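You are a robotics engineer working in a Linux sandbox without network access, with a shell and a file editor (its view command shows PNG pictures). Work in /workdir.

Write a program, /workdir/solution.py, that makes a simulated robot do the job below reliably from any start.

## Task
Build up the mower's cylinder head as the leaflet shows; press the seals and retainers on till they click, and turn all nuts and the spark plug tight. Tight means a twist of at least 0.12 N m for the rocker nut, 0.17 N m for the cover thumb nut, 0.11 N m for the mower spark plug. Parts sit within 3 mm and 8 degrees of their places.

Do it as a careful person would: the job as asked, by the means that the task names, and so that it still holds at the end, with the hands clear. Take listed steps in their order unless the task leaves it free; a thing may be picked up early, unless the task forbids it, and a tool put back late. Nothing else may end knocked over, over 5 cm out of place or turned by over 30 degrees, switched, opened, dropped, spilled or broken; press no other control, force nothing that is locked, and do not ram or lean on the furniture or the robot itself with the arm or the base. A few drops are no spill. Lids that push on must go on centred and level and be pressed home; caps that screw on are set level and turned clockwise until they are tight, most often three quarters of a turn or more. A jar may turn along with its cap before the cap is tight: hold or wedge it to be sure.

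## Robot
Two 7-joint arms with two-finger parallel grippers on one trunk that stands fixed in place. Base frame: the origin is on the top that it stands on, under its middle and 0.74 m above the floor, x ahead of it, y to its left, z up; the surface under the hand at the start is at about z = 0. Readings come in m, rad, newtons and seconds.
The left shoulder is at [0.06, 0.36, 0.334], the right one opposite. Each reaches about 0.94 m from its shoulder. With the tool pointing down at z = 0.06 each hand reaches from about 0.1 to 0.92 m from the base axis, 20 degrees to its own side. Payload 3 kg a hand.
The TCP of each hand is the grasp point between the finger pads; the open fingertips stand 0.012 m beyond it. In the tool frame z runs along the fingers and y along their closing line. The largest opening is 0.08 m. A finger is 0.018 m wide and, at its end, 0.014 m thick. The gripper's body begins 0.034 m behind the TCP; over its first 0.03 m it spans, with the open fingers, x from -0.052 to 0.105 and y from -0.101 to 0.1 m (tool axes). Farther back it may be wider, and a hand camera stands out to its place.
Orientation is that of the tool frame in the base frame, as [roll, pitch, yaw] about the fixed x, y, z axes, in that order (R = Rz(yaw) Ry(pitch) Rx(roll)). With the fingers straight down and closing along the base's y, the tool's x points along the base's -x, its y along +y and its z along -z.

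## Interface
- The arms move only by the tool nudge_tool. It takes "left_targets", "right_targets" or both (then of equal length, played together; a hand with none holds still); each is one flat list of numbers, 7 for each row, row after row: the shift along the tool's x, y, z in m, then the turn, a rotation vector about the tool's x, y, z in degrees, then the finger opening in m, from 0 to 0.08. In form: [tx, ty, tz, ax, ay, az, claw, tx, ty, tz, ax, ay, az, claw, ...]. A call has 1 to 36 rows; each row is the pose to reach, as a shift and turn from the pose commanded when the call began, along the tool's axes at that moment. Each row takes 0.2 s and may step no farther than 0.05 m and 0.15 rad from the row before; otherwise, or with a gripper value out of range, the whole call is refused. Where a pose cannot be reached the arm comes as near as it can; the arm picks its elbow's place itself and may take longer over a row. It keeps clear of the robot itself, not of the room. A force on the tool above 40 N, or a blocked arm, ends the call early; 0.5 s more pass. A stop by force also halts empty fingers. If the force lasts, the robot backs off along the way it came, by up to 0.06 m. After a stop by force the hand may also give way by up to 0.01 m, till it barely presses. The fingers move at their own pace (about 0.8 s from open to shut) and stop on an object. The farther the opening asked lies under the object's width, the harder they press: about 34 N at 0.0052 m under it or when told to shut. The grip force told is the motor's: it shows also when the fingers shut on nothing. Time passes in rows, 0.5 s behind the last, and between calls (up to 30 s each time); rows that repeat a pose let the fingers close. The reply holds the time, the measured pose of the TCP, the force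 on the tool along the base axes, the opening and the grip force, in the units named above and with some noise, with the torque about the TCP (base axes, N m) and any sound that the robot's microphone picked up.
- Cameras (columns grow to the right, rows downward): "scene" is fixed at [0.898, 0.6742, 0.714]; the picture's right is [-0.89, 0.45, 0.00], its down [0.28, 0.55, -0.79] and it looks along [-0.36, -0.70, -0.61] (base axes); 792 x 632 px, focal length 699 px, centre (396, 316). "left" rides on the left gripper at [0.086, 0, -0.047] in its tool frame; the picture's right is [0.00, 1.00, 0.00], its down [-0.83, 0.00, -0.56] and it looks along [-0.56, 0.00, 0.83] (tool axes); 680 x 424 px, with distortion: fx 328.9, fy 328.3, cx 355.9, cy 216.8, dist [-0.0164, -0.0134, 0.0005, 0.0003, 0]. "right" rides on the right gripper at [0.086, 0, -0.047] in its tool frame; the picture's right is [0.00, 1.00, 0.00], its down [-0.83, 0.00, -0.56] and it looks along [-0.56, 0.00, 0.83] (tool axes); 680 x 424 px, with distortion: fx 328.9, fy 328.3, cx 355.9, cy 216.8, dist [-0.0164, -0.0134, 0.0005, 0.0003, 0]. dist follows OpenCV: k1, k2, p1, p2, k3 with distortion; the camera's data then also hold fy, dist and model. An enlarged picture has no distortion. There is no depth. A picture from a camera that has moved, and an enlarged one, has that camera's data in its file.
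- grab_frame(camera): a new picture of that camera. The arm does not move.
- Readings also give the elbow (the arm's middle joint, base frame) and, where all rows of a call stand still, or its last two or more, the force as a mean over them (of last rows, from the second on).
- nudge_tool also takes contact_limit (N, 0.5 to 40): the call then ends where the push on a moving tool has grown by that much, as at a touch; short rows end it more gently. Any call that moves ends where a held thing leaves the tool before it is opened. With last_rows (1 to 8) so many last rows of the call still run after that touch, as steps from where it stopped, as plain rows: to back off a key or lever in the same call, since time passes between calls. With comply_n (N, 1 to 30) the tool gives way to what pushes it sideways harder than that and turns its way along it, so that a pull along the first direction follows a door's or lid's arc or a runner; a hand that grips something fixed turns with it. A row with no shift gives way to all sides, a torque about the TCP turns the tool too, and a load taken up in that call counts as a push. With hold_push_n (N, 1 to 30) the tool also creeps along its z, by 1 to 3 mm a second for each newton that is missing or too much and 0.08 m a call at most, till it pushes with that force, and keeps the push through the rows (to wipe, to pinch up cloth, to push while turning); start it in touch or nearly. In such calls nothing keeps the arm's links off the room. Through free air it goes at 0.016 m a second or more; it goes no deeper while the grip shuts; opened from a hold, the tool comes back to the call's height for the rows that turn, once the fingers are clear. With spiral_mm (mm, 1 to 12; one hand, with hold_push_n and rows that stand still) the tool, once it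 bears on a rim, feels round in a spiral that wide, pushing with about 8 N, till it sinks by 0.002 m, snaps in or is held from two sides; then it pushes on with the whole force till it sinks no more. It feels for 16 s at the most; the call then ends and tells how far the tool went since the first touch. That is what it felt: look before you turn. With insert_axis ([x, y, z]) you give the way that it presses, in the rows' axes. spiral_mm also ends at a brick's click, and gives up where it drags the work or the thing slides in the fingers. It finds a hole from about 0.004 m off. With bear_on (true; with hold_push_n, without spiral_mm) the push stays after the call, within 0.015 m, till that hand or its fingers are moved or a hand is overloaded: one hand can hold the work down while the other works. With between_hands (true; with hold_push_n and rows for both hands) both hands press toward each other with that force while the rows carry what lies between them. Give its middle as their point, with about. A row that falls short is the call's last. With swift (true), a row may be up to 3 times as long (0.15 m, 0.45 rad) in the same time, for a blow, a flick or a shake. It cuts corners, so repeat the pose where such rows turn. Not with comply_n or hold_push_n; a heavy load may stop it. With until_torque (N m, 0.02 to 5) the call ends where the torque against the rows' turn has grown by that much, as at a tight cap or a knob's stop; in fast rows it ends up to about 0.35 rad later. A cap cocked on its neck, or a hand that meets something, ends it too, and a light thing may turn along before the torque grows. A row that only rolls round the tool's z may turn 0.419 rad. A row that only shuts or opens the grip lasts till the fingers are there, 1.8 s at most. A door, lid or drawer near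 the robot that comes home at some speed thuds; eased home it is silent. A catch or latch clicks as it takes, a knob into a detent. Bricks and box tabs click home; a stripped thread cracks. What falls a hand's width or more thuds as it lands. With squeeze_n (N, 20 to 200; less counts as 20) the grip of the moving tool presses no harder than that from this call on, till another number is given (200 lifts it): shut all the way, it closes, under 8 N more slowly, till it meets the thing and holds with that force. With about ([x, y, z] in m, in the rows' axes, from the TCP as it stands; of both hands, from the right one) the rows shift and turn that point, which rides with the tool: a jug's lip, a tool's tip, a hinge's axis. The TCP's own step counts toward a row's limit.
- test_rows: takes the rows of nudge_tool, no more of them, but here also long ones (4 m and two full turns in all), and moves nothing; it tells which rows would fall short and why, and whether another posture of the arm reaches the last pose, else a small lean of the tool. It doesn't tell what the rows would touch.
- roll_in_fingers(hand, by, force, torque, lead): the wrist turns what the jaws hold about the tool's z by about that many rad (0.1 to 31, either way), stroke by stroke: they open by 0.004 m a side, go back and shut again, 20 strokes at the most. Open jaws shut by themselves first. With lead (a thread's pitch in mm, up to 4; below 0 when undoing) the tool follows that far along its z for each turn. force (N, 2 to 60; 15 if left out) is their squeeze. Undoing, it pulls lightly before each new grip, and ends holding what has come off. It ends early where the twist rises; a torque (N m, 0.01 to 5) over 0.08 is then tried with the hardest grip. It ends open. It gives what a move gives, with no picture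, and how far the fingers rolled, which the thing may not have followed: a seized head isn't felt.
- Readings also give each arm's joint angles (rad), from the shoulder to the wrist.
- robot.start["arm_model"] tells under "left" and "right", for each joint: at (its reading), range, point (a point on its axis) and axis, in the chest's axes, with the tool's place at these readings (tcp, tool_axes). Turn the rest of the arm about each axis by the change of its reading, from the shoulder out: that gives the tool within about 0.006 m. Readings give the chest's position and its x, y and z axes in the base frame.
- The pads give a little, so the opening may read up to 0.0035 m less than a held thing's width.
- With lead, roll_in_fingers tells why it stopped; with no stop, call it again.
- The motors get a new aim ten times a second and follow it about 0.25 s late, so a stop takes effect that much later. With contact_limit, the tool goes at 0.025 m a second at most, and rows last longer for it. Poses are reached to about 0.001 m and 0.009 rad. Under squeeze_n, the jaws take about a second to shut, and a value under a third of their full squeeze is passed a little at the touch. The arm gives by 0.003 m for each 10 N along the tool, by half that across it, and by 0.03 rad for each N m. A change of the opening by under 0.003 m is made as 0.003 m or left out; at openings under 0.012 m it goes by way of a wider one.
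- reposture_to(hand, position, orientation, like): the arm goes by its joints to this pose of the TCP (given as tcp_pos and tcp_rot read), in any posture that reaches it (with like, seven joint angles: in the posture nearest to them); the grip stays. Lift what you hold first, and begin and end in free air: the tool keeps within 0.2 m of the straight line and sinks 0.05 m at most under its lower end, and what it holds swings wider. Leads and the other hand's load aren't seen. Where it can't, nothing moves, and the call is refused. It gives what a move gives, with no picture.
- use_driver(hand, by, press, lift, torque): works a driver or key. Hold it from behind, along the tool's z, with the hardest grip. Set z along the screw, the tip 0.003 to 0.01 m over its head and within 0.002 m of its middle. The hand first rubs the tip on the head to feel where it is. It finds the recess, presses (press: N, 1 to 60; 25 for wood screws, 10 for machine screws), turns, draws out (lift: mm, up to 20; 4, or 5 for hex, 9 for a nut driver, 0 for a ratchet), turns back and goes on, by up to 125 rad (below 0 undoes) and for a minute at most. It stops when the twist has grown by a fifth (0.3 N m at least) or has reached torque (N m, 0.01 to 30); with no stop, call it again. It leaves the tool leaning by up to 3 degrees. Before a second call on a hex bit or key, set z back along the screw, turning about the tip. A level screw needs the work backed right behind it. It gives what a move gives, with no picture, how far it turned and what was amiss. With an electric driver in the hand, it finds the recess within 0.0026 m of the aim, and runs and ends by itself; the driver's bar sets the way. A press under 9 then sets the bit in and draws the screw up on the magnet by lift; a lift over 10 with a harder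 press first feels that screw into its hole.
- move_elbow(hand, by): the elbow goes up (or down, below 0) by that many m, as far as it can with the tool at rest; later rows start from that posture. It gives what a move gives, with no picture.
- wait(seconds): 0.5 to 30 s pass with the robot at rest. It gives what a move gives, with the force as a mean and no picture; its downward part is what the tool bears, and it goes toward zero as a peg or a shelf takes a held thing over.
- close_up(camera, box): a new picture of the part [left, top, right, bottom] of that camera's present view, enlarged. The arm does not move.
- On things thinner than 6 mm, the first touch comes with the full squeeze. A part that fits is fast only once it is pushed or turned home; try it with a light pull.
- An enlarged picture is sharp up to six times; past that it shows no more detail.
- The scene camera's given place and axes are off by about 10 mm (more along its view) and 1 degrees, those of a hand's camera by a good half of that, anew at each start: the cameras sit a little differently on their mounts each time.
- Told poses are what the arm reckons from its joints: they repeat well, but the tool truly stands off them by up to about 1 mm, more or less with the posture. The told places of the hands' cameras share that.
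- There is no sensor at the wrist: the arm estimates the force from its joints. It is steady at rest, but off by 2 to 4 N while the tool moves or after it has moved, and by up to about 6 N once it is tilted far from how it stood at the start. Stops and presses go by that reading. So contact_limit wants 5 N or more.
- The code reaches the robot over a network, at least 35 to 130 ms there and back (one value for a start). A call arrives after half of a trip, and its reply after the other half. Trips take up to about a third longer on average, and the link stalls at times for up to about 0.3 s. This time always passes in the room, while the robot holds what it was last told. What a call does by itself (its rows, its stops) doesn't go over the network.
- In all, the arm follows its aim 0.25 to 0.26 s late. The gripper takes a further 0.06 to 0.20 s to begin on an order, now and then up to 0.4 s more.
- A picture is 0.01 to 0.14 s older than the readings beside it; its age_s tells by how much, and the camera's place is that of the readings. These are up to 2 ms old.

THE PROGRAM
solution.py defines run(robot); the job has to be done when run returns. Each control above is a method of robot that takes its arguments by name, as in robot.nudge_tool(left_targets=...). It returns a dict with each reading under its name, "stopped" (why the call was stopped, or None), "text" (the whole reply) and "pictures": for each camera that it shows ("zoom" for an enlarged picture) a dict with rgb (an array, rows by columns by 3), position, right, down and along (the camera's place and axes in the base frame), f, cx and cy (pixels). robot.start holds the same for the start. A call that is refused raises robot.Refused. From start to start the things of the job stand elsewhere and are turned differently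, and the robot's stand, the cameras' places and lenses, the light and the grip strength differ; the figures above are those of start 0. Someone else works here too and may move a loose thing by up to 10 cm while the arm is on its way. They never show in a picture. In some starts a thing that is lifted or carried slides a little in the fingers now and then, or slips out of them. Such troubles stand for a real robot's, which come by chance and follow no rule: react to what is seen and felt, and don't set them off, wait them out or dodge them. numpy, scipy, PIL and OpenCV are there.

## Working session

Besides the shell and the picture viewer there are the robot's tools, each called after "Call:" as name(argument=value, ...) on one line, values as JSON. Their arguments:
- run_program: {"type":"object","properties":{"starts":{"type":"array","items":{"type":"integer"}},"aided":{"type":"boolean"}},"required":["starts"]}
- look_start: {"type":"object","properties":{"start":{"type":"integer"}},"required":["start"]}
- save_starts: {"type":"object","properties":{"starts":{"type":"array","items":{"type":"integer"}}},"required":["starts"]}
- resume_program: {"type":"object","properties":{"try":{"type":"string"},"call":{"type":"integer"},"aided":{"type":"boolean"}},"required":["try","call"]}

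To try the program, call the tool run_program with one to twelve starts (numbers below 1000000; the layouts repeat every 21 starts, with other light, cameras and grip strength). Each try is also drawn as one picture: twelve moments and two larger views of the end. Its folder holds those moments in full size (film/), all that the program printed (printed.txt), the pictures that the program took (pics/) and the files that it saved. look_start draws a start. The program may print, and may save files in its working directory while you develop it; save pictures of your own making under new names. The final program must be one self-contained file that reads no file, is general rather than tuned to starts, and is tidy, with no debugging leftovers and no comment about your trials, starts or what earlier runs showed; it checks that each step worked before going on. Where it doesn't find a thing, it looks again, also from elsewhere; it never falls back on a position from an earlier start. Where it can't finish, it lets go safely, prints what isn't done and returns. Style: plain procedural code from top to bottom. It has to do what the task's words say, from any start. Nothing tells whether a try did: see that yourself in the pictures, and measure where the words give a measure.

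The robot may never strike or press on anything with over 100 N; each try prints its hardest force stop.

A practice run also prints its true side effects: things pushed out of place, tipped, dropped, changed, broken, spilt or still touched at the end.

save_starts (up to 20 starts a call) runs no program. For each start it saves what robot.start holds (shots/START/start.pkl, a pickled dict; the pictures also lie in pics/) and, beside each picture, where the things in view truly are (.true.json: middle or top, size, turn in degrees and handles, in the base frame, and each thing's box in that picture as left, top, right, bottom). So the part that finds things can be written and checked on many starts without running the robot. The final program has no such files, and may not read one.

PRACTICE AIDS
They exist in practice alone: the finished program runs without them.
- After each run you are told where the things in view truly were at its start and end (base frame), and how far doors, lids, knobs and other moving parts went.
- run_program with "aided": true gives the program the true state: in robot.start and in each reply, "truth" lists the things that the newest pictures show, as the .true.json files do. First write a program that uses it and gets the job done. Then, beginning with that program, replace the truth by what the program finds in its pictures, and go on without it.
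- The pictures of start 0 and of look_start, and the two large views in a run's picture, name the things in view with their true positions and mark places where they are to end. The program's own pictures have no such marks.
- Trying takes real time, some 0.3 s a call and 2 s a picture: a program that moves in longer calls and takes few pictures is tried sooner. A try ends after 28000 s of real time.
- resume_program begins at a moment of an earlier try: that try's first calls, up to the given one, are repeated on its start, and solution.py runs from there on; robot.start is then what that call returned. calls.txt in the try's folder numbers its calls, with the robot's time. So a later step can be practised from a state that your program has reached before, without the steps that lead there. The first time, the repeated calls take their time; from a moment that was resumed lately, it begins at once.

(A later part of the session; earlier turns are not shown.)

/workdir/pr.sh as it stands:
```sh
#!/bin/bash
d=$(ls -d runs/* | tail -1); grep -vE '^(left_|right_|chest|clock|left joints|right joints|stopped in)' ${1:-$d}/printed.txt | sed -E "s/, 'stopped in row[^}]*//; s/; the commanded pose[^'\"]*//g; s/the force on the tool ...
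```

```bash
cd /workdir; ./pr.sh | grep -vE '^(down|lift|up|open)' | sed -E 's/\[-?3\.1[^]]*\]//; s/ M \[[^]]*\]//' | cut -c1-200; tail -1 runs/008*/calls.txt
```

```text
shut 9.8 [661.2 132.4  16.7]  F [-1.8, -0.3, -1.2] w 0.014 33.9 
hover 17.6 [385.1 -33.3 149.2]  F [-1.0, 1.5, -1.0] w 0.014 33.7 
desc 20.4 [386.1 -34.3 108.7]  F [-2.8, -1.2, 0.5] w 0.014 33.9 {'stopped': "stopped in row 10 (left hand): CONTACT's line, as far along as the tool got"}
   bottom at 7.9
touch 27.4 [385.  -34.5 116.1]  F [-1.7, -1.0, -0.2] w 0.0098 0.1 {'stopped': "stopped in row 3 (left hand): CONTACT's line, as far along as the tool got"}
   top at 18.6
press 28.5 [385.9 -34.8 116. ]  F [-2.9, 0.5, 4.8] w 0.0101 0.1 
press 29.5 [386.  -34.8 115.9]  F [-3.9, 1.6, 7.4] w 0.0101 0.3 
press 30.4 [386.  -34.8 115.9]  F [-5.2, 3.1, 12.2] w 0.0101 0.3 
press 31.4 [386.  -34.8 115.8]  F [-5.9, 4.1, 14.6] w 0.0101 0.5 
press 32.4 [386.  -34.8 115.7]  F [-7.3, 5.6, 19.6] w 0.0101 0.7 
press 33.4 [386.  -34.8 115.6]  F [-7.9, 6.4, 22.0] w 0.0101 0.8 
press 34.3 [385.6 -34.7 115. ]  F [-2.4, 0.3, -1.1] w 0.0098 0.2 {'stopped': 'stopped in row 2 (left hand): the force on the tool passed its limit at 40 N (the readings are from after the stop)', 'hea
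shut 45.4 [671.5  65.2  16.5]  F [-1.8, -1.1, -1.4] w 0.0136 33.6 {'stops so far': '1, the hardest at 40 N'}
hover 53.3 [386.2 -86.4 148.4]  F [-0.4, 0.3, -0.6] w 0.0136 34.2 {'stops so far': '1, the hardest at 40 N'}
desc 54.8 [386.1 -86.9 138. ]  F [-1.2, 0.8, 0.5] w 0.0136 33.7 {'stopped': "stopped in row 4 (left hand): CONTACT's line, as far along as the tool got", 'stops so far': '1, the hardest at 40 N'}
   bottom at 37.2
spiral 59.0 [385.8 -86.2 108.5]  F [-1.3, -0.1, 1.6] w 0.0136 34.3 {'stopped': 'stopped in row 3 (left hand): it sank and bears again, or is held from two sides', 'the left tool went since the first t
   bottom at 7.7
touch 65.9 [386.6 -85.6 116.1]  F [-2.3, 0.2, 1.5] w 0.0095 0.0 {'stopped': "stopped in row 3 (left hand): CONTACT's line, as far along as the tool got", 'stops so far': '1, the hardest at 40 N'}
   top at 18.6
press 67.0 [386.6 -85.6 116. ]  F [-3.2, 1.2, 5.1] w 0.0095 0.5 {'stops so far': '1, the hardest at 40 N'}
press 68.0 [386.6 -85.6 116. ]  F [-4.1, 2.4, 7.7] w 0.0095 0.5 {'stops so far': '1, the hardest at 40 N'}
press 69.0 [386.6 -85.7 115.9]  F [-5.3, 4.1, 12.3] w 0.0095 0.2 {'stops so far': '1, the hardest at 40 N'}
press 69.9 [386.6 -85.7 115.8]  F [-6.0, 5.0, 14.6] w 0.0095 0.5 {'stops so far': '1, the hardest at 40 N'}
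press 70.9 [386.6 -85.7 115.7]  F [-7.1, 6.7, 19.3] w 0.0095 0.2 {'stops so far': '1, the hardest at 40 N'}
press 71.9 [386.6 -85.7 115.7]  F [-7.7, 7.7, 21.7] w 0.0095 0.1 {'stops so far': '1, the hardest at 40 N'}
press 72.9 [386.6 -85.7 114.7]  F [-8.9, 8.3, 24.5] w 0.0095 0.7 {'heard': 'snap', 'stops so far': '1, the hardest at 40 N'}
   truth stem seal [0.385, -0.034, 0.097] 96.0 0 [0.091, 0.103]
   truth stem seal [0.385, -0.086, 0.097] 75.0 0 [0.091, 0.103]
shut 82.7 [571.7  21.3  29.8]  F [-2.3, -1.0, -1.6] w 0.0238 34.1 {'stops so far': '1, the hardest at 40 N'}
hover 87.5 [385.9 -34.3 162.8]  F [-1.2, -1.8, -0.1] w 0.0238 34.1 {'stops so far': '1, the hardest at 40 N'}
desc 90.6 [386.4 -34.1 114.7]  F [-2.0, -0.6, 1.3] w 0.0238 33.8 {'stopped': "stopped in row 11 (left hand): CONTACT's line, as far along as the tool got", 'stops so far': '1, the hardest at 40 N'}
   bottom at -0.1
shut 103.8 [453.2  72.3  29.6]  F [-1.0, -0.4, -0.4] w 0.0241 34.1 {'stops so far': '1, the hardest at 40 N'}
hover 112.5 [385.8 -86.3 163.4]  F [-1.0, -2.1, -1.3] w 0.0241 34.1 {'stops so far': '1, the hardest at 40 N'}
desc 115.7 [385.4 -86.2 114.7]  F [-0.3, -0.6, 1.5] w 0.0241 33.9 {'stopped': "stopped in row 11 (left hand): CONTACT's line, as far along as the tool got", 'stops so far': '1, the hardest at 40 N'}
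   bottom at -0.1
   truth valve spring [0.386, -0.034, 0.1] 83.0 0 [0.085, 0.115]
   truth valve spring [0.386, -0.086, 0.1] 160.0 0 [0.085, 0.115]
   truth spring retainer [0.377, 0.154, 0.005] 66.0 0 [0.0, 0.011]
   truth spring retainer [0.515, 0.083, 0.005] 119.0 0 [0.0, 0.011]
shut 129.1 [516.7  83.1  15.8]  F [-1.4, -0.2, 0.4] w 0.0234 33.9 {'stops so far': '1, the hardest at 40 N'}
hover 137.7 [385.3 -34.2 148.6]  F [0.3, -0.2, 0.2] w 0.0231 33.9 {'stops so far': '1, the hardest at 40 N'}
desc 139.0 [385.5 -34.4 143. ]  F [-1.7, -0.6, -1.3] w 0.0231 34.0 {'stopped': "stopped in row 3 (left hand): CONTACT's line, as far along as the tool got", 'stops so far': '1, the hardest at 40 N'}
   bottom at 42.2
spiral 142.3 [384.5 -33.9 129.5]  F [-1.4, 0.7, 2.2] w 0.0231 34.0 {'stopped': 'stopped in row 3 (left hand): it sank and bears again, or is held from two sides', 'the left tool went since the first t
   bottom at 28.7
touch 149.3 [385.2 -34.2 136.6]  F [-1.5, -0.2, 1.2] w 0.0123 0.1 {'stopped': "stopped in row 4 (left hand): CONTACT's line, as far along as the tool got", 'stops so far': '1, the hardest at 40 N'}
   top at 39.1
press 150.4 [385.3 -34.2 136.5]  F [-2.6, 1.2, 5.3] w 0.0123 0.1 {'stops so far': '1, the hardest at 40 N'}
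press 151.4 [385.3 -34.2 136.5]  F [-3.5, 2.3, 7.9] w 0.0123 0.1 {'stops so far': '1, the hardest at 40 N'}
press 152.4 [385.3 -34.2 136.4]  F [-4.9, 3.9, 12.8] w 0.0123 0.0 {'stops so far': '1, the hardest at 40 N'}
press 153.4 [385.3 -34.2 136.4]  F [-5.6, 4.8, 15.4] w 0.0123 0.0 {'stops so far': '1, the hardest at 40 N'}
press 154.3 [385.  -34.3 135.2]  F [-6.9, 5.6, 18.5] w 0.0123 0.0 {'heard': 'snap', 'stops so far': '1, the hardest at 40 N'}
shut 166.4 [377.9 153.6  16.1]  F [-2.1, 0.2, -0.7] w 0.0238 33.5 {'stops so far': '1, the hardest at 40 N'}
hover 174.1 [386.  -86.5 148.9]  F [-1.2, -1.2, 0.6] w 0.0238 34.1 {'stops so far': '1, the hardest at 40 N'}
desc 175.3 [386.  -86.3 142.8]  F [-0.4, -0.5, -1.2] w 0.0238 34.2 {'stopped': "stopped in row 3 (left hand): CONTACT's line, as far along as the tool got", 'stops so far': '1, the hardest at 40 N'}
   bottom at 42.0
spiral 183.3 [384.7 -85.8 128.5]  F [-0.6, -1.0, 2.1] w 0.0231 34.4 {'stopped': 'stopped in row 3 (left hand): it sank and bears again, or is held from two sides', 'the left tool went since the first 
   bottom at 27.7
touch 188.1 [386.3 -87.3 136.3]  F [-1.3, -0.2, 2.0] w 0.0123 0.1 {'stopped': "stopped in row 4 (left hand): CONTACT's line, as far along as the tool got", 'stops so far': '1, the hardest at 40 N'}
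   top at 38.8
press 189.1 [386.1 -87.1 136.2]  F [-1.8, 0.3, 4.6] w 0.0123 0.6 {'stops so far': '1, the hardest at 40 N'}
press 190.1 [386.2 -87.1 136.2]  F [-1.7, -0.9, 7.4] w 0.0123 0.4 {'stops so far': '1, the hardest at 40 N'}
press 191.1 [386.2 -87.3 136.1]  F [-1.6, 1.4, 11.1] w 0.0123 0.1 {'stops so far': '1, the hardest at 40 N'}
press 192.1 [386.3 -87.3 136.1]  F [-2.9, 0.6, 13.3] w 0.0123 0.1 {'stops so far': '1, the hardest at 40 N'}
press 193.0 [386.3 -87.3 135.9]  F [-4.2, 2.2, 17.8] w 0.0123 0.1 {'stops so far': '1, the hardest at 40 N'}
press 194.0 [386.4 -87.1 135.3]  F [-6.3, 6.6, 20.0] w 0.0123 0.3 {'heard': 'snap', 'stops so far': '1, the hardest at 40 N'}
   truth valve spring [0.386, -0.034, 0.1] 83.0 0 [0.085, 0.115]
   truth valve spring [0.386, -0.086, 0.1] 160.0 0 [0.085, 0.115]
   truth spring retainer [0.385, -0.086, 0.118] 144.0 0 [0.112, 0.123]
   truth spring retainer [0.385, -0.034, 0.118] -144.0 0 [0.112, 0.123]
shut 205.1 [642.3 -19.8  24.7]  F [-1.5, 0.1, 0.6] w 0.0053 33.7 {'stops so far': '1, the hardest at 40 N'}
hover 212.1 [427.8 -60.8 175.5]  F [-1.6, 0.2, 0.0] w 0.0053 34.2 {'stops so far': '1, the hardest at 40 N'}
desc 214.2 [428.3 -60.1 151.7]  F [-2.2, -0.6, -0.1] w 0.0053 34.6 {'stopped': "stopped in row 7 (left hand): CONTACT's line, as far along as the tool got", 'stops so far': '1, the hardest at 40 N'}
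   bottom at 41.9
spiral 226.7 [429.3 -60.  111.1]  F [-0.7, -0.5, 2.1] w 0.0053 33.7 {'stopped': 'stopped in row 3 (left hand): the force on the tool passed its limit at 40 N (the readings are from after the stop)', '
   bottom at 1.3
   truth guide plate [0.427, -0.06, 0.095] 90.0 0 [0.085, 0.104]
184 229.5 s grab_frame
```

```bash
cd /workdir; ls; ls runs; wc -l *.py; cat dev.py
```

```text
__pycache__
cal.pkl
cal0.py
cal1.py
cal2.py
dev.py
dims.py
geo.py
mont.py
pics
pr.sh
runs
shots
showlog.py
solution.py
start0
vis.py
002_start0
003_start0
004_start0
005_start0
006_start0
007_start0
008_start0
   21 cal0.py
   33 cal1.py
   40 cal2.py
   87 dev.py
   49 dims.py
   14 geo.py
   12 mont.py
   10 showlog.py
   18 solution.py
  121 vis.py
  405 total
import numpy as np, pickle, time, cv2
from scipy.spatial.transform import Rotation as Rot
R0=np.diag([-1.,1,-1])
class S: robot=None; last={}; log=[]
def init(robot):
    S.robot=robot; S.last=dict(robot.start); S.log=[]
def call(name,**kw):
    t=time.time()
    r=getattr(S.robot,name)(**kw)
    S.last.update({k:v for k,v in r.items() if k!='pictures'})
    r['wall']=time.time()-t
    return r
def pose(h):
    return np.array(S.last[h+'_tcp_pos']), Rot.from_euler('xyz',S.last[h+'_tcp_rot']).as_matrix()
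def ori(yaw=0,tilt=0,side=0):
    return Rot.from_euler('z',yaw,degrees=True).as_matrix()@R0@Rot.from_euler('yx',[tilt,side],degrees=True).as_matrix()
def goto(h,p,R=None,w=None,step=0.045,hold=0,**kw):
    p0,Rc=pose(h)
    if R is None: R=Rc
    if w is None: w=S.last[h+'_gripper_width']
    d=Rc.T@(np.array(p)-p0); rv=Rot.from_matrix(Rc.T@R).as_rotvec()
    n=int(max(1,np.ceil(np.linalg.norm(d)/step),np.ceil(np.linalg.norm(rv)/0.14)))
    rows=[]
    for i in list(range(1,n+1))+[n]*hold:
        rows+=[float(x) for x in list(d*i/n)+list(np.degrees(rv)*i/n)+[min(0.08,w)]]
    return call('nudge_tool',**{h+'_targets':rows},**kw)
def view(h,target,dist,yaw,tilt,side=0,w=0.08):
    R=ori(yaw,tilt,side)
    cam=np.array(target)-R@np.array([-0.56,0,0.83])*dist
    return goto(h,cam-R@np.array([0.086,0,-0.047]),R,w)
def zoom(cam,box):
    return call('close_up',camera=cam,box=[float(b) for b in box])['pictures']['zoom']
def brief(r,h='left'):
    return ' '.join(f'{k.replace(h+"_","")}={r[k]}' for k in r if k in('clock','stopped') or (k.startswith(h) and 'elbow' not in k and 'joint' not in k))+f' wall={r["wall"]:.1f}'
def snap(h,box=None,tag=''):
    p=call('grab_frame',camera=h)['pictures'][h] if box is None else zoom(h,box)
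    p=dict(p); p['tcp'],p['R']=pose(h); p['tag']=tag; p['hand']=h; p['w']=S.last[h+'_gripper_width']; p['q']=S.last[h+'_joint angles']
    S.log.append(p); return p
def box(c,v,k): return [c-340/k,v-212/k,c+340/k,v+212/k]
def settle(t=0.5): return call('wait',seconds=t)
def save(): pickle.dump(S.log,open('log.pkl','wb'))
def rz(a):
    c,s=np.cos(a),np.sin(a); return np.array([[c,-s,0],[s,c,0],[0,0,1.]])
SKIP=('text','truth','pictures','wall','clock','chest position','chest axes','mean force')
def show(t,r,h='left'):
    ex={k:v for k,v in r.items() if k not in SKIP and not k.startswith(('left_','right_')) and 'joints allow' not in k and v is not None}
    print(t,r['clock'],(np.array(r[h+'_tcp_pos'])*1000).round(1),r[h+'_tcp_rot'],'F',r[h+'_ft_force'],'M',r[h+'_moment'],'w',r[h+'_gripper_width'],r[h+'_grasp_force'],ex or '')
    return r
def rel(h,d,w,n=1,hold=0,**kw):
    R=pose(h)[1]; d=R.T@np.array(d,float); rows=[]
    for i in list(range(1,n+1))+[n]*hold: rows+=[float(x) for x in d*i/n]+[0,0,0,w]
    return call('nudge_tool',**{h+'_targets':rows},**kw)
def exact(h,p,R,w,tol=0.0003):
    for i in range(3):
        r=goto(h,p,R,w,hold=2)
        if np.linalg.norm(pose(h)[0]-p)<tol: break
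    return r
H0=np.array([.41583,-.06012,.0855]); HY=0.005
def hp(u,v,z): return H0+rz(HY)@np.array([u,v,z])
def truth(names):
    T=call('grab_frame',camera='scene')['truth']
    for t in T:
        if any(n in t['name'] for n in names): print('   truth',t['name'],t['centre'],t['yaw'],t['tilt'],t['foot_top_z'])
def pick(h,xy,ztip,yaw,wopen,wshut=0.0,tag='',**kw):
    R=ori(yaw); p=np.array([xy[0],xy[1],ztip+0.012])
    goto(h,[*pose(h)[0][:2],0.22],None,None); goto(h,[xy[0],xy[1],0.22],R,wopen); goto(h,p+[0,0,.04],R,wopen); show('down',exact(h,p,R,wopen),h)
    snap(h,box(345,340,2.6),tag+' open')
    show('shut',rel(h,[0,0,0],wshut,hold=4,**kw),h)
    snap(h,box(345,340,2.6),tag+' shut')
    show('lift',rel(h,[0,0,0.2-ztip],wshut,n=6),h)
def setdown(h,uv,zentry,zseat,tip,yaw,wopen,tag,w=0.0,lim=6):
    R=ori(yaw); off=tip+0.012
    goto(h,hp(*uv,.13+max(0,off-.03)),R,w)
    show('hover',exact(h,hp(*uv,zentry+off+.004),R,w),h); snap(h,box(345,340,2.6),tag+' hover')
    d=zentry+.004-zseat+0.003
    r=show('desc',rel(h,[0,0,-d],w,n=int(d/.005)+1,contact_limit=lim),h); print('   bottom at',round((pose(h)[0][2]-H0[2]-off)*1000,1)); snap(h,box(345,340,2.6),tag+' desc')
    if pose(h)[0][2]-H0[2]-off>zseat+.004:
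        show('spiral',rel(h,[0,0,0],w,n=3,hold_push_n=8,spiral_mm=3),h); print('   bottom at',round((pose(h)[0][2]-H0[2]-off)*1000,1))
    if wopen: show('open',rel(h,[0,0,0],wopen,hold=2),h)
def press(h,uv,ztop,yaw,tag,w=0.009):
    R=ori(yaw)
    goto(h,hp(*uv,ztop+.012+.005),R); exact(h,hp(*uv,ztop+.012+.005),R,w); 
    show('touch',rel(h,[0,0,-.015],w,n=4,contact_limit=6),h); print('   top at',round((pose(h)[0][2]-H0[2]-.012)*1000,1)); snap(h,box(345,340,2.6),tag+' touch')
    for i in range(12):
        r=show('press',rel(h,[0,0,-.0016],w,n=1,hold=1),h)
        if r.get('heard') or r['stopped'] or r[h+'_ft_force'][2]>33: break
    show('up',rel(h,[0,0,.07],w,n=3),h)
```

```bash
cd /workdir; cat vis.py; cat cal2.py; cat dims.py
```

```text
import numpy as np, cv2, pickle
from scipy.spatial.transform import Rotation as Rot
def rz(a):
    c,s=np.cos(a),np.sin(a); return np.array([[c,-s,0],[s,c,0],[0,0,1.]])
def rv(v): return cv2.Rodrigues(np.asarray(v,float))[0]
def campose(p,fix):
    A=np.array([p['right'],p['down'],p['along']]).T
    u,_,v=np.linalg.svd(A); A=u@v
    return p['position']+A@fix[:3], A@rv(fix[3:6])
def proj(p,cam,P):
    q=(P-cam[0])@cam[1]; x,y=q[...,0]/q[...,2],q[...,1]/q[...,2]
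    if 'dist' in p:
        k1,k2,p1,p2,k3=p['dist']; r=x*x+y*y; g=1+r*(k1+r*(k2+r*k3))
        x,y=x*g+2*p1*x*y+p2*(r+2*x*x), y*g+p1*(r+2*y*y)+2*p2*x*y
    return np.stack([p['f']*x+p['cx'],p.get('fy',p['f'])*y+p['cy']],-1)+p.get('off',0)
def rayof(p,cam,u,v):
    u=u-p.get('off',0); v=v-p.get('off',0)
    if 'dist' in p:
        K=np.array([[p['f'],0,p['cx']],[0,p['fy'],p['cy']],[0,0,1]])
        x,y=cv2.undistortPoints(np.array([[[u,v]]],float),K,np.array(p['dist'],float))[0,0]
    else: x,y=(u-p['cx'])/p['f'],(v-p['cy'])/p.get('fy',p['f'])
    return cam[1]@np.array([x,y,1.])
def onz(p,cam,u,v,z):
    d=rayof(p,cam,u,v); return cam[0]+d*(z-cam[0][2])/d[2]
def prep(p):
    if 'img' not in p: p['img']=cv2.GaussianBlur(p['rgb'].astype(np.float32),(0,0),0.9)
    return p['img']
def edges(p,uv,n,reach):
    img=prep(p); s=np.arange(-reach-2,reach+2.01,0.5); t=np.stack([-n[:,1],n[:,0]],1)
    prof=0
    for k in (-1.5,0,1.5):
        m=((uv+k*t)[:,None]+s[None,:,None]*n[:,None]).astype(np.float32)
        prof=prof+cv2.remap(img,m[...,0],m[...,1],cv2.INTER_LINEAR,borderMode=cv2.BORDER_REPLICATE)/3
    g=np.linalg.norm(prof[:,4:]-prof[:,:-4],axis=2)/2; s=s[2:-2]
    peak=np.zeros_like(g,bool); peak[:,1:-1]=(g[:,1:-1]>=g[:,:-2])&(g[:,1:-1]>g[:,2:])
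    k=np.clip(np.argmax(g*peak*np.exp(-0.5*(s/reach)**2),1),1,len(s)-2); i=np.arange(len(k))
    a,b,c=g[i,k-1],g[i,k],g[i,k+1]
    off=s[k]+0.25*np.clip((a-c)/np.minimum(a-2*b+c,-1e-6),-1,1)
    H,W=img.shape[:2]
    ok=peak[i,k]&(uv[:,0]>3)&(uv[:,0]<W-4)&(uv[:,1]>3)&(uv[:,1]<H-4)
    return off,b*ok
def fit(pics,curves,x0,sig,reaches,scale=0.5,minstr=2.5):
    """curves(x,i)->(uv,uv2,use)"""
    x=np.array(x0,float); sig=np.array(sig,float); free=np.where(sig>0)[0]
    for reach in reaches:
        J,r,w,info=[],[],[],[]
        for i,p in enumerate(pics):
            uv,uv2,use=curves(x,i); t=uv2-uv; t/=np.linalg.norm(t,axis=1)[:,None]+1e-12; n=np.stack([t[:,1],-t[:,0]],1)
            off,st=edges(p,uv,n,reach)
            Ji=np.zeros((len(uv),len(free)))
            for k,j in enumerate(free):
                y=x.copy(); y[j]+=1e-5; Ji[:,k]=((curves(y,i)[0]-uv)*n).sum(1)/1e-5*sig[j]
            wi=use*np.clip(st/minstr-1,0,1)
            J.append(Ji); r.append(off); w.append(wi); info.append((uv,n,off,wi))
        J,r,w=np.vstack(J),np.concatenate(r),np.concatenate(w)
        d=np.zeros(len(free)); z=(x-x0)[free]/sig[free]
        for c in np.geomspace(max(reach/2,scale),max(scale,reach/8),8):
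            ww=w/(1+((r-J@d)/c)**2)
            Hs=(J*ww[:,None]).T@J+np.eye(len(free))
            d=np.linalg.solve(Hs,(J*ww[:,None]).T@r-z)
        x[free]+=d*sig[free]
    sd=np.zeros(len(x)); sd[free]=np.sqrt(np.diag(np.linalg.inv(Hs)))*sig[free]
    return x,sd,info
def draw(p,info,k=2):
    im=cv2.resize(np.ascontiguousarray(p['rgb'][:,:,::-1]),None,fx=k,fy=k,interpolation=cv2.INTER_CUBIC)
    uv,n,off,w=info
    for a,b,o,ww in zip(uv,n,off,w):
        if not np.all(np.abs(a)<5000): continue
        c=tuple(int(round(q)) for q in (a+.5)*k-.5)
        cv2.circle(im,c,1,(0,255,0) if ww>0 and abs(o)<1 else (0,0,255) if ww>0 else (255,128,0),-1)
    return im
def mont(ims,cols,path):
    h=max(i.shape[0] for i in ims); w=max(i.shape[1] for i in ims)
    M=np.zeros((-(-len(ims)//cols)*h,cols*w,3),np.uint8)
    for k,i in enumerate(ims): M[k//cols*h:k//cols*h+i.shape[0],k%cols*w:k%cols*w+i.shape[1]]=i
    cv2.imwrite(path,M)
# contour primitives: each gives points, tangents, outward normals
def circle(c,r,n=24):
    a=(np.arange(n)+.5)*2*np.pi/n; o=np.stack([np.cos(a),np.sin(a),0*a],1)
    return np.array(c)+r*o, np.stack([-o[:,1],o[:,0],0*a],1), o
def line(a,b,n):
    a,b=np.array(a,float),np.array(b,float); t=(b-a)/np.linalg.norm(b-a); s=(np.arange(n)+.5)/n
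    return a+s[:,None]*(b-a), np.tile(t,(n,1)), np.tile([t[1],-t[0],0],(n,1))
def rounded(V,r,z,n=12,m=4):
    """convex hull of discs of radius r round the corners V (counter-clockwise)"""
    V=np.array(V,float); out=[]
    for i in range(len(V)):
        a,b,c=V[i],V[(i+1)%len(V)],V[(i+2)%len(V)]
        t=(b-a)/np.linalg.norm(b-a); t2=(c-b)/np.linalg.norm(c-b); o=np.array([t[1],-t[0]])
        out.append(line([*(a+r*o),z],[*(b+r*o),z],n))
        a0=np.arctan2(o[1],o[0]); da=np.arccos(np.clip(t@t2,-1,1)); an=a0+da*(np.arange(m)+.5)/m
        oo=np.stack([np.cos(an),np.sin(an),0*an],1)
        out.append((np.array([*b,z])+r*oo,np.stack([-oo[:,1],oo[:,0],0*an],1),oo))
    return tuple(np.vstack(q) for q in zip(*out))
def sides(c,r,z0,z1,eye,n=6):
    d=np.array(eye[:2])-c; L=np.linalg.norm(d); a=np.arctan2(d[1],d[0]); b=np.arccos(min(r/L,1)); out=[]
    for s in (1,-1):
        o=np.array([np.cos(a+s*b),np.sin(a+s*b)]); q=c+r*o
        P,T,_=line([*q,z0],[*q,z1],n); out.append((P,T,np.tile([*o,0],(n,1))))
    return tuple(np.vstack(q) for q in zip(*out))
def far(cv,eye,m=0.0):
    d=eye-cv[0]; return (cv[2]*d).sum(1)/np.linalg.norm(d,axis=1)<m
def plane(p,cam,o,ex,ey,xr,yr,res,grid=0.005):
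    xs=np.arange(xr[0],xr[1],res); ys=np.arange(yr[1],yr[0],-res)
    P=np.array(o)+xs[None,:,None]*np.array(ex)+ys[:,None,None]*np.array(ey)
    m=proj(p,cam,P).astype(np.float32)
    im=cv2.remap(np.ascontiguousarray(p['rgb'][:,:,::-1]),m[...,0],m[...,1],cv2.INTER_CUBIC)
    ov=im.copy()
    for k in range(int(np.ceil(xr[0]/grid)),int(xr[1]/grid)+1):
        u=int(round((k*grid-xr[0])/res)); cv2.line(ov,(u,0),(u,im.shape[0]),(0,255,255),1)
    for k in range(int(np.ceil(yr[0]/grid)),int(yr[1]/grid)+1):
        v=int(round((yr[1]-k*grid)/res)); cv2.line(ov,(0,v),(im.shape[1],v),(0,255,255),1)
    im=cv2.addWeighted(im,.75,ov,.25,0)
    for k in range(int(np.ceil(xr[0]/grid)),int(xr[1]/grid)+1):
        u=int(round((k*grid-xr[0])/res)); cv2.putText(im,f'{k*grid*1000:.0f}',(u+1,10),0,.33,(255,255,0),1)
    for k in range(int(np.ceil(yr[0]/grid)),int(yr[1]/grid)+1):
        v=int(round((yr[1]-k*grid)/res)); cv2.putText(im,f'{k*grid*1000:.0f}',(1,v-1),0,.33,(255,255,0),1)
    return im
def elev(p,cam,o,w,zr,res=1e-4,grid=0.005):
    d=cam[0]-np.array(o); d[2]=0; d/=np.linalg.norm(d)
    return plane(p,cam,o,[-d[1],d[0],0],[0,0,1],(-w,w),zr,res,grid)
from vis import *
import sys
L=pickle.load(open('runs/004_start0/log.pkl','rb'))
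def headfit(pics,X0,wob,off=-0.5,reach=[10,8,5,3,2,2]):
    for p in pics: p['off']=off
    par=dict(tx=(0,.005),ty=(0,.005),tz=(0,.005),rx=(0,.01),ry=(0,.01),rz=(0,.01),X=(.416,.01),Y=(-.060,.01),yaw=(0.005,.05),Z=(.0855,.005),
     a=(.048,0),b=(.046,0),c=(.080,0),r=(.012,0),rodu=(.024,0),rodv=(.026,0),rodr=(.0037,.001),
     vu=(-.030,0),vv=(.026,0),gr=(.0054,.001),sr=(.003,.001),pu=(0,0),pv=(.026,0),pr=(.005,.001),
     plu=(.094,.002),plz=(-.0246,.002),plr=(.0077,.001),bossr=(.017,.001))
    for i in range(len(pics)):
        for k in 'xyz': par[f'd{k}{i}']=(0,wob)
    keys=list(par); x0=np.array([par[k][0] for k in keys]); sig=[par[k][1] for k in keys]; x0[:6]=X0
    def curves(x,i):
        d=dict(zip(keys,x)); p=pics[i]; cam=campose(p,x[:6]); R=rz(d['yaw']); o=np.array([d['X']+d[f'dx{i}'],d['Y']+d[f'dy{i}'],d['Z']+d[f'dz{i}']]); eye=R.T@(cam[0]-o)
        a,b,c=d['a'],d['b'],d['c']
        C=[];U=[]
        def add(cv,use=None): C.append(cv); U.append(np.ones(len(cv[0])) if use is None else use*1.)
        cv=rounded([(a,-b),(a,b),(0,c),(-a,b),(-a,-b),(0,-c)],d['r'],0,14,5); add(cv,far(cv,eye,-.03))
        for s in (1,-1):
            cv=circle([d['rodu'],s*d['rodv'],0],d['rodr'],16); add(cv,~far(cv,eye,0))
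            add(sides(np.array([d['vu'],s*d['vv']]),d['gr'],.006,.011,eye,3))
            add(sides(np.array([d['vu'],s*d['vv']]),d['sr'],.02,.044,eye,8))
            add(sides(np.array([d['pu'],s*d['pv']]),d['pr'],.003,.04,eye,10))
        cv=circle([d['plu'],0,d['plz']],d['plr'],24); add(cv,~far(cv,eye,0))
        cv=circle([d['plu'],0,d['plz']],d['bossr'],36); add(cv,far(cv,eye,-.03)&(cv[2][:,0]>0.15))
        P=np.vstack([c[0] for c in C]); T=np.vstack([c[1] for c in C])
        return proj(p,cam,P@R.T+o),proj(p,cam,(P+1e-4*T)@R.T+o),np.concatenate(U)
    x,sd,info=fit(pics,curves,x0,sig,reach)
    print(' '.join(f'{k}={v*1000:.2f}({s*1000:.2f})' for k,v,s in zip(keys,x,sd) if s>0))
    for uv,n,off,w in info: print(int((w>0).sum()),np.median(np.abs(off[w>0])).round(2),end='; ')
    print()
    return x
if __name__=='__main__':
    pics=[L[i] for i in (1,3,5,7,9,11,13,15,17,19)]
    xl=headfit(pics,[.003,0,-.004,0,.006,0],0)
    headfit(pics,xl[:6],0.0003)
    print('full frames'); pics=[L[i] for i in range(0,20,2)]
    headfit(pics,xl[:6],0,-0.5,[3,2,2]);headfit(pics,xl[:6],0,0,[3,2,2])
    print('right'); xr=headfit(L[52:56],np.zeros(6),0,-0.5,[30,30,20,15,10,8,5,3,2,2])
    pickle.dump((xl,xr),open('cal.pkl','wb'))
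from vis import *
L=pickle.load(open('runs/004_start0/log.pkl','rb')); xl,xr=pickle.load(open('cal.pkl','rb'))
for p in L: p['off']=-.5
def run(name,idx,fix,par,model,reach=[14,10,6,4,3,3]):
    pics=[L[i] for i in idx]
    for i in range(len(pics)):
        for k in 'xyz': par[f'd{k}{i}']=(0,0.15)
    keys=list(par); x0=np.array([par[k][0] for k in keys])/1000; sig=np.array([par[k][1] for k in keys])/1000
    def curves(x,i):
        d=dict(zip(keys,x)); p=pics[i]; cam=campose(p,fix[:6]); R=rz(d.get('yaw',0)); o=np.array([d['X']+d[f'dx{i}'],d['Y']+d[f'dy{i}'],d['Z']+d[f'dz{i}']]); eye=R.T@(cam[0]-o)
        C=[];U=[]
        for cv,mode in model(d,eye):
            C.append(cv); U.append({'all':np.ones(len(cv[0])),'far':far(cv,eye,-.02),'near':~far(cv,eye,0.02)}[mode]*1.)
        P=np.vstack([c[0] for c in C]); T=np.vstack([c[1] for c in C])
        return proj(p,cam,P@R.T+o),proj(p,cam,(P+1e-4*T)@R.T+o),np.concatenate(U)
    x,sd,info=fit(pics,curves,x0,sig,reach)
    print(name,' '.join(f'{k}={v*1000:.2f}' for k,v,s in zip(keys,x,sd) if s>0 and k[0]!='d'))
    return [draw(p,i,0.8) for p,i in zip(pics,info)]
O=np.zeros(2)
ims=[]
ims+=run('seal',[25,26],xl,dict(X=(660.6,1),Y=(133,1),Z=(.6,1),h=(3.3,.3),r=(7.2,.3),rz=(11.4,.5),g=(6.5,1)),
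  lambda d,e:[(circle([0,0,.012],d['h'],24),'all'),(circle([0,0,d['rz']],d['r'],40),'far'),(sides(O,d['r'],.007,.011,e,4),'all'),(circle([0,0,d['g']],d['r'],40),'near')])
ims+=run('ret',[31,32],xl,dict(X=(516,1),Y=(82.7,1),Z=(1,1),h=(3.2,.3),hz=(8.5,1),r=(12.5,.3),rt=(11.5,.3),c=(4.7,.3),bz=(3,3)),
  lambda d,e:[(circle([0,0,d['hz']],d['h'],24),'far'),(circle([0,0,.0105],d['c'],24),'all'),(circle([0,0,.0095],d['r'],48),'all'),(circle([0,0,.0105],d['rt'],48),'all'),(circle([0,0,d['bz']],d['r'],48),'near')],[6,4,3,3])
ims+=run('nut',[33,34],xl,dict(X=(482.2,1),Y=(182.5,1),Z=(.8,1),h=(3.3,.3),r=(8.6,.3)),
  lambda d,e:[(circle([0,0,.015],d['h'],24),'all'),(circle([0,0,.015],d['r'],60),'all')])
ims+=run('thumb',[48,49,50,51],xr,dict(X=(659.7,1),Y=(-237,1),Z=(.2,1),r=(11.2,.3),rz=(31,1),b=(20,1),s=(8,.3)),
  lambda d,e:[(circle([0,0,d['rz']],d['r'],60),'far'),(sides(O,d['r'],.021,.03,e,6),'all'),(circle([0,0,d['b']],d['r'],60),'near')]+([(sides(O,d['s'],.001,.008,e,6),'all'),(circle([0,0,0],d['s'],30),'near')] if np.hypot(e[0],e[1])>.08 else []))
def plate(d,e):
    a,b,z=d['a'],d['b'],d['t']
    out=[(rounded([(a,-b),(a,b),(-a,b),(-a,-b)],d['r'],z,10,4),'far'),(rounded([(a,-b),(a,b),(-a,b),(-a,-b)],d['r'],0,10,4),'near')]
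    for s in (1,-1): out+=[(circle([-.012,s*.026,z],d['big'],24),'near'),(circle([.012,s*.026,z],d['small'],24),'near')]
    return out+[(rounded([(.0145,-.002),(.0145,.002),(-.0145,.002),(-.0145,-.002)],d['tr'],d['tz'],6,1),'all')]
ims+=run('plate',[29,30],xl,dict(X=(642.6,1),Y=(-20,1),Z=(.6,1),yaw=(165,30),a=(14,1),b=(30,1),r=(8,1),t=(2.5,1),big=(6,.5),small=(4.5,.5),tr=(.5,.3),tz=(19,1)),plate,[8,6,4,3,3])
def rocker(d,e):
    V=[(-d['n'],-d['nw']),(-d['m'],-d['mw']),(0,-d['w']),(d['t'],-d['tw']),(d['t'],d['tw']),(0,d['w']),(-d['m'],d['mw']),(-d['n'],d['nw'])]
    z=d['top']; out=[(line([*V[i],z],[*V[(i+1)%8],z],6),'far') for i in range(8) if i!=3]
    out+=[(line([*V[i],d['bot']],[*V[(i+1)%8],d['bot']],6),'near') for i in range(8) if i!=3]
    c=circle([d['tc'],0,z],d['tr'],24); k=c[2][:,0]>.2
    return out+[(circle([0,0,z],d['h'],20),'all'),(tuple(q[k] for q in c),'far')]
ims+=run('rocker',[35,36],xl,dict(X=(622.2,1),Y=(228.7,1),Z=(.6,0),yaw=(-488,30),top=(15,1),bot=(6,2),n=(37,1),nw=(4,1),m=(30,1),mw=(6.3,1),w=(11,1),t=(26,0),tw=(8,1),tc=(24,1),tr=(8.5,1),h=(3.35,.3)),rocker,[8,6,4,3,3])
mont(ims[:12],3,'pics/a.png'); 
def hexa(z): return rounded([(.048,-.046),(.048,.046),(0,.08),(-.048,.046),(-.048,-.046),(0,-.08)],.012,z,14,5)
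ims=ims[12:]
ims+=run('gasket',[44,45,46,47],xr,dict(X=(312,1),Y=(-338,1),Z=(20,1),yaw=(195,30),a=(48,1),b=(46,1),h=(3.7,.3),v=(80,1)),
  lambda d,e:[(hexa(0),'far'),(hexa(-.004),'near'),(rounded([(d['a'],-d['b']),(d['a'],d['b']),(-d['a'],d['b']),(-d['a'],-d['b'])],1e-5,0,12,1),'near')]+[(circle([0,s*d['v'],0],d['h'],12),'near') for s in (1,-1)],[8,6,4,3,2])
ims+=run('cover',[40,41,42,43],xr,dict(X=(598.5,1),Y=(-408,1),Z=(0.5,1),yaw=(245,30),t=(4,1),k=(12.5,.5),kz=(96,1),h=(3.7,.3),a=(38,2),b=(36,2),r=(8,2),top=(73,2),n=(11,.5)),
  lambda d,e:[(hexa(d['t']),'far'),(hexa(0),'near'),(circle([0,0,d['kz']],d['k'],40),'far'),(rounded([(d['a'],-d['b']),(d['a'],d['b']),(-d['a'],d['b']),(-d['a'],-d['b'])],d['r'],d['top'],10,4),'far')]+[(circle([0,s*.08,d['t']],d['h'],12),'near') for s in (1,-1)],[8,6,4,3,2])
mont(ims,3,'pics/b.png')
```

```bash
cd /workdir; cat solution.py; cat showlog.py; cat mont.py; cat pr.sh; ls runs/008*; ls start0/pics
```

```text
import sys; sys.path.insert(0,'/workdir')
from dev import *
def run(robot):
    init(robot)
    h='left'
    for xy,v in [((0.6607,0.1329),.026),((.6716,.066),-.026)]:
        pick(h,xy,0.004,0,0.03,tag='seal'); setdown(h,(-.03,v),.044,.006,.0033,0,.022,'seal'); press(h,(-.03,v),.018,0,'seal')
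    truth(['seal'])
    for xy,v,yaw in [((.5715,.0216),.026,0),((.4536,.072),-.026,-90)]:
        pick(h,xy,0.018,yaw,0.04,tag='spring'); setdown(h,(-.03,v),.044,.0,.0173,0,.032,'spring'); rel(h,[0,0,.07],.032,n=3)
    truth(['spring'])
    for xy,v,yaw in [((.5161,.0826),.026,-90),((.3777,.154),-.026,-90)]:
        pick(h,xy,0.004,yaw,0.04,tag='ret'); setdown(h,(-.03,v),.044,.027,.0033,0,.032,'ret'); press(h,(-.03,v),.042,0,'ret',0.012)
    truth(['spring'])
    pick(h,(.6424,-.0197),0.013,9.6,0.02,tag='plate'); setdown(h,(.012,0),.061,.008,.0123,0,.014,'plate'); rel(h,[0,0,.07],.014,n=3)
    truth(['plate'])
    snap(h,None,'end')
    save()
import sys,pickle,cv2,numpy as np
L=pickle.load(open(sys.argv[1]+'/log.pkl','rb'))
idx=eval(sys.argv[3]); cols=int(sys.argv[4]) if len(sys.argv)>4 else 2; sc=float(sys.argv[5]) if len(sys.argv)>5 else 1
ims=[]
for i in idx:
    im=np.ascontiguousarray(L[i]['rgb'][:,:,::-1]); im=cv2.resize(im,None,fx=sc,fy=sc,interpolation=cv2.INTER_AREA); cv2.putText(im,f"{i} {L[i]['tag']}",(3,14),0,0.5,(0,255,255),1); ims.append(im)
h=max(i.shape[0] for i in ims); w=max(i.shape[1] for i in ims)
M=np.zeros((-(-len(ims)//cols)*h,cols*w,3),np.uint8)
for k,i in enumerate(ims): M[k//cols*h:k//cols*h+i.shape[0],k%cols*w:k%cols*w+i.shape[1]]=i
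cv2.imwrite(sys.argv[2],M)
import sys, cv2, numpy as np
# mont.py out cols scale files...
out, cols, sc = sys.argv[1], int(sys.argv[2]), float(sys.argv[3])
ims=[cv2.imread(f) for f in sys.argv[4:]]
ims=[cv2.resize(i,None,fx=sc,fy=sc,interpolation=cv2.INTER_AREA if sc<1 else cv2.INTER_CUBIC) if sc!=1 else i for i in ims]
h=max(i.shape[0] for i in ims); w=max(i.shape[1] for i in ims)
rows=(len(ims)+cols-1)//cols
M=np.zeros((rows*h,cols*w,3),np.uint8)
for k,(i,f) in enumerate(zip(ims,sys.argv[4:])):
    i=i.copy(); cv2.putText(i,f.split('/')[-1][:-4],(3,14),0,0.45,(0,255,255),1)
    M[k//cols*h:k//cols*h+i.shape[0],k%cols*w:k%cols*w+i.shape[1]]=i
cv2.imwrite(out,M)
#!/bin/bash
d=$(ls -d runs/* | tail -1); grep -vE '^(left_|right_|chest|clock|left joints|right joints|stopped in)' ${1:-$d}/printed.txt | sed -E "s/, 'stopped in row[^}]*//; s/; the commanded pose[^'\"]*//g; s/the force on the tool changed by as much as was asked/CONTACT/" | cut -c1-330
calls.txt
film
film.png
log.pkl
pics
printed.txt
solution.py
000_left.json
000_left.png
000_right.json
000_right.png
000_scene.json
000_scene.png
```

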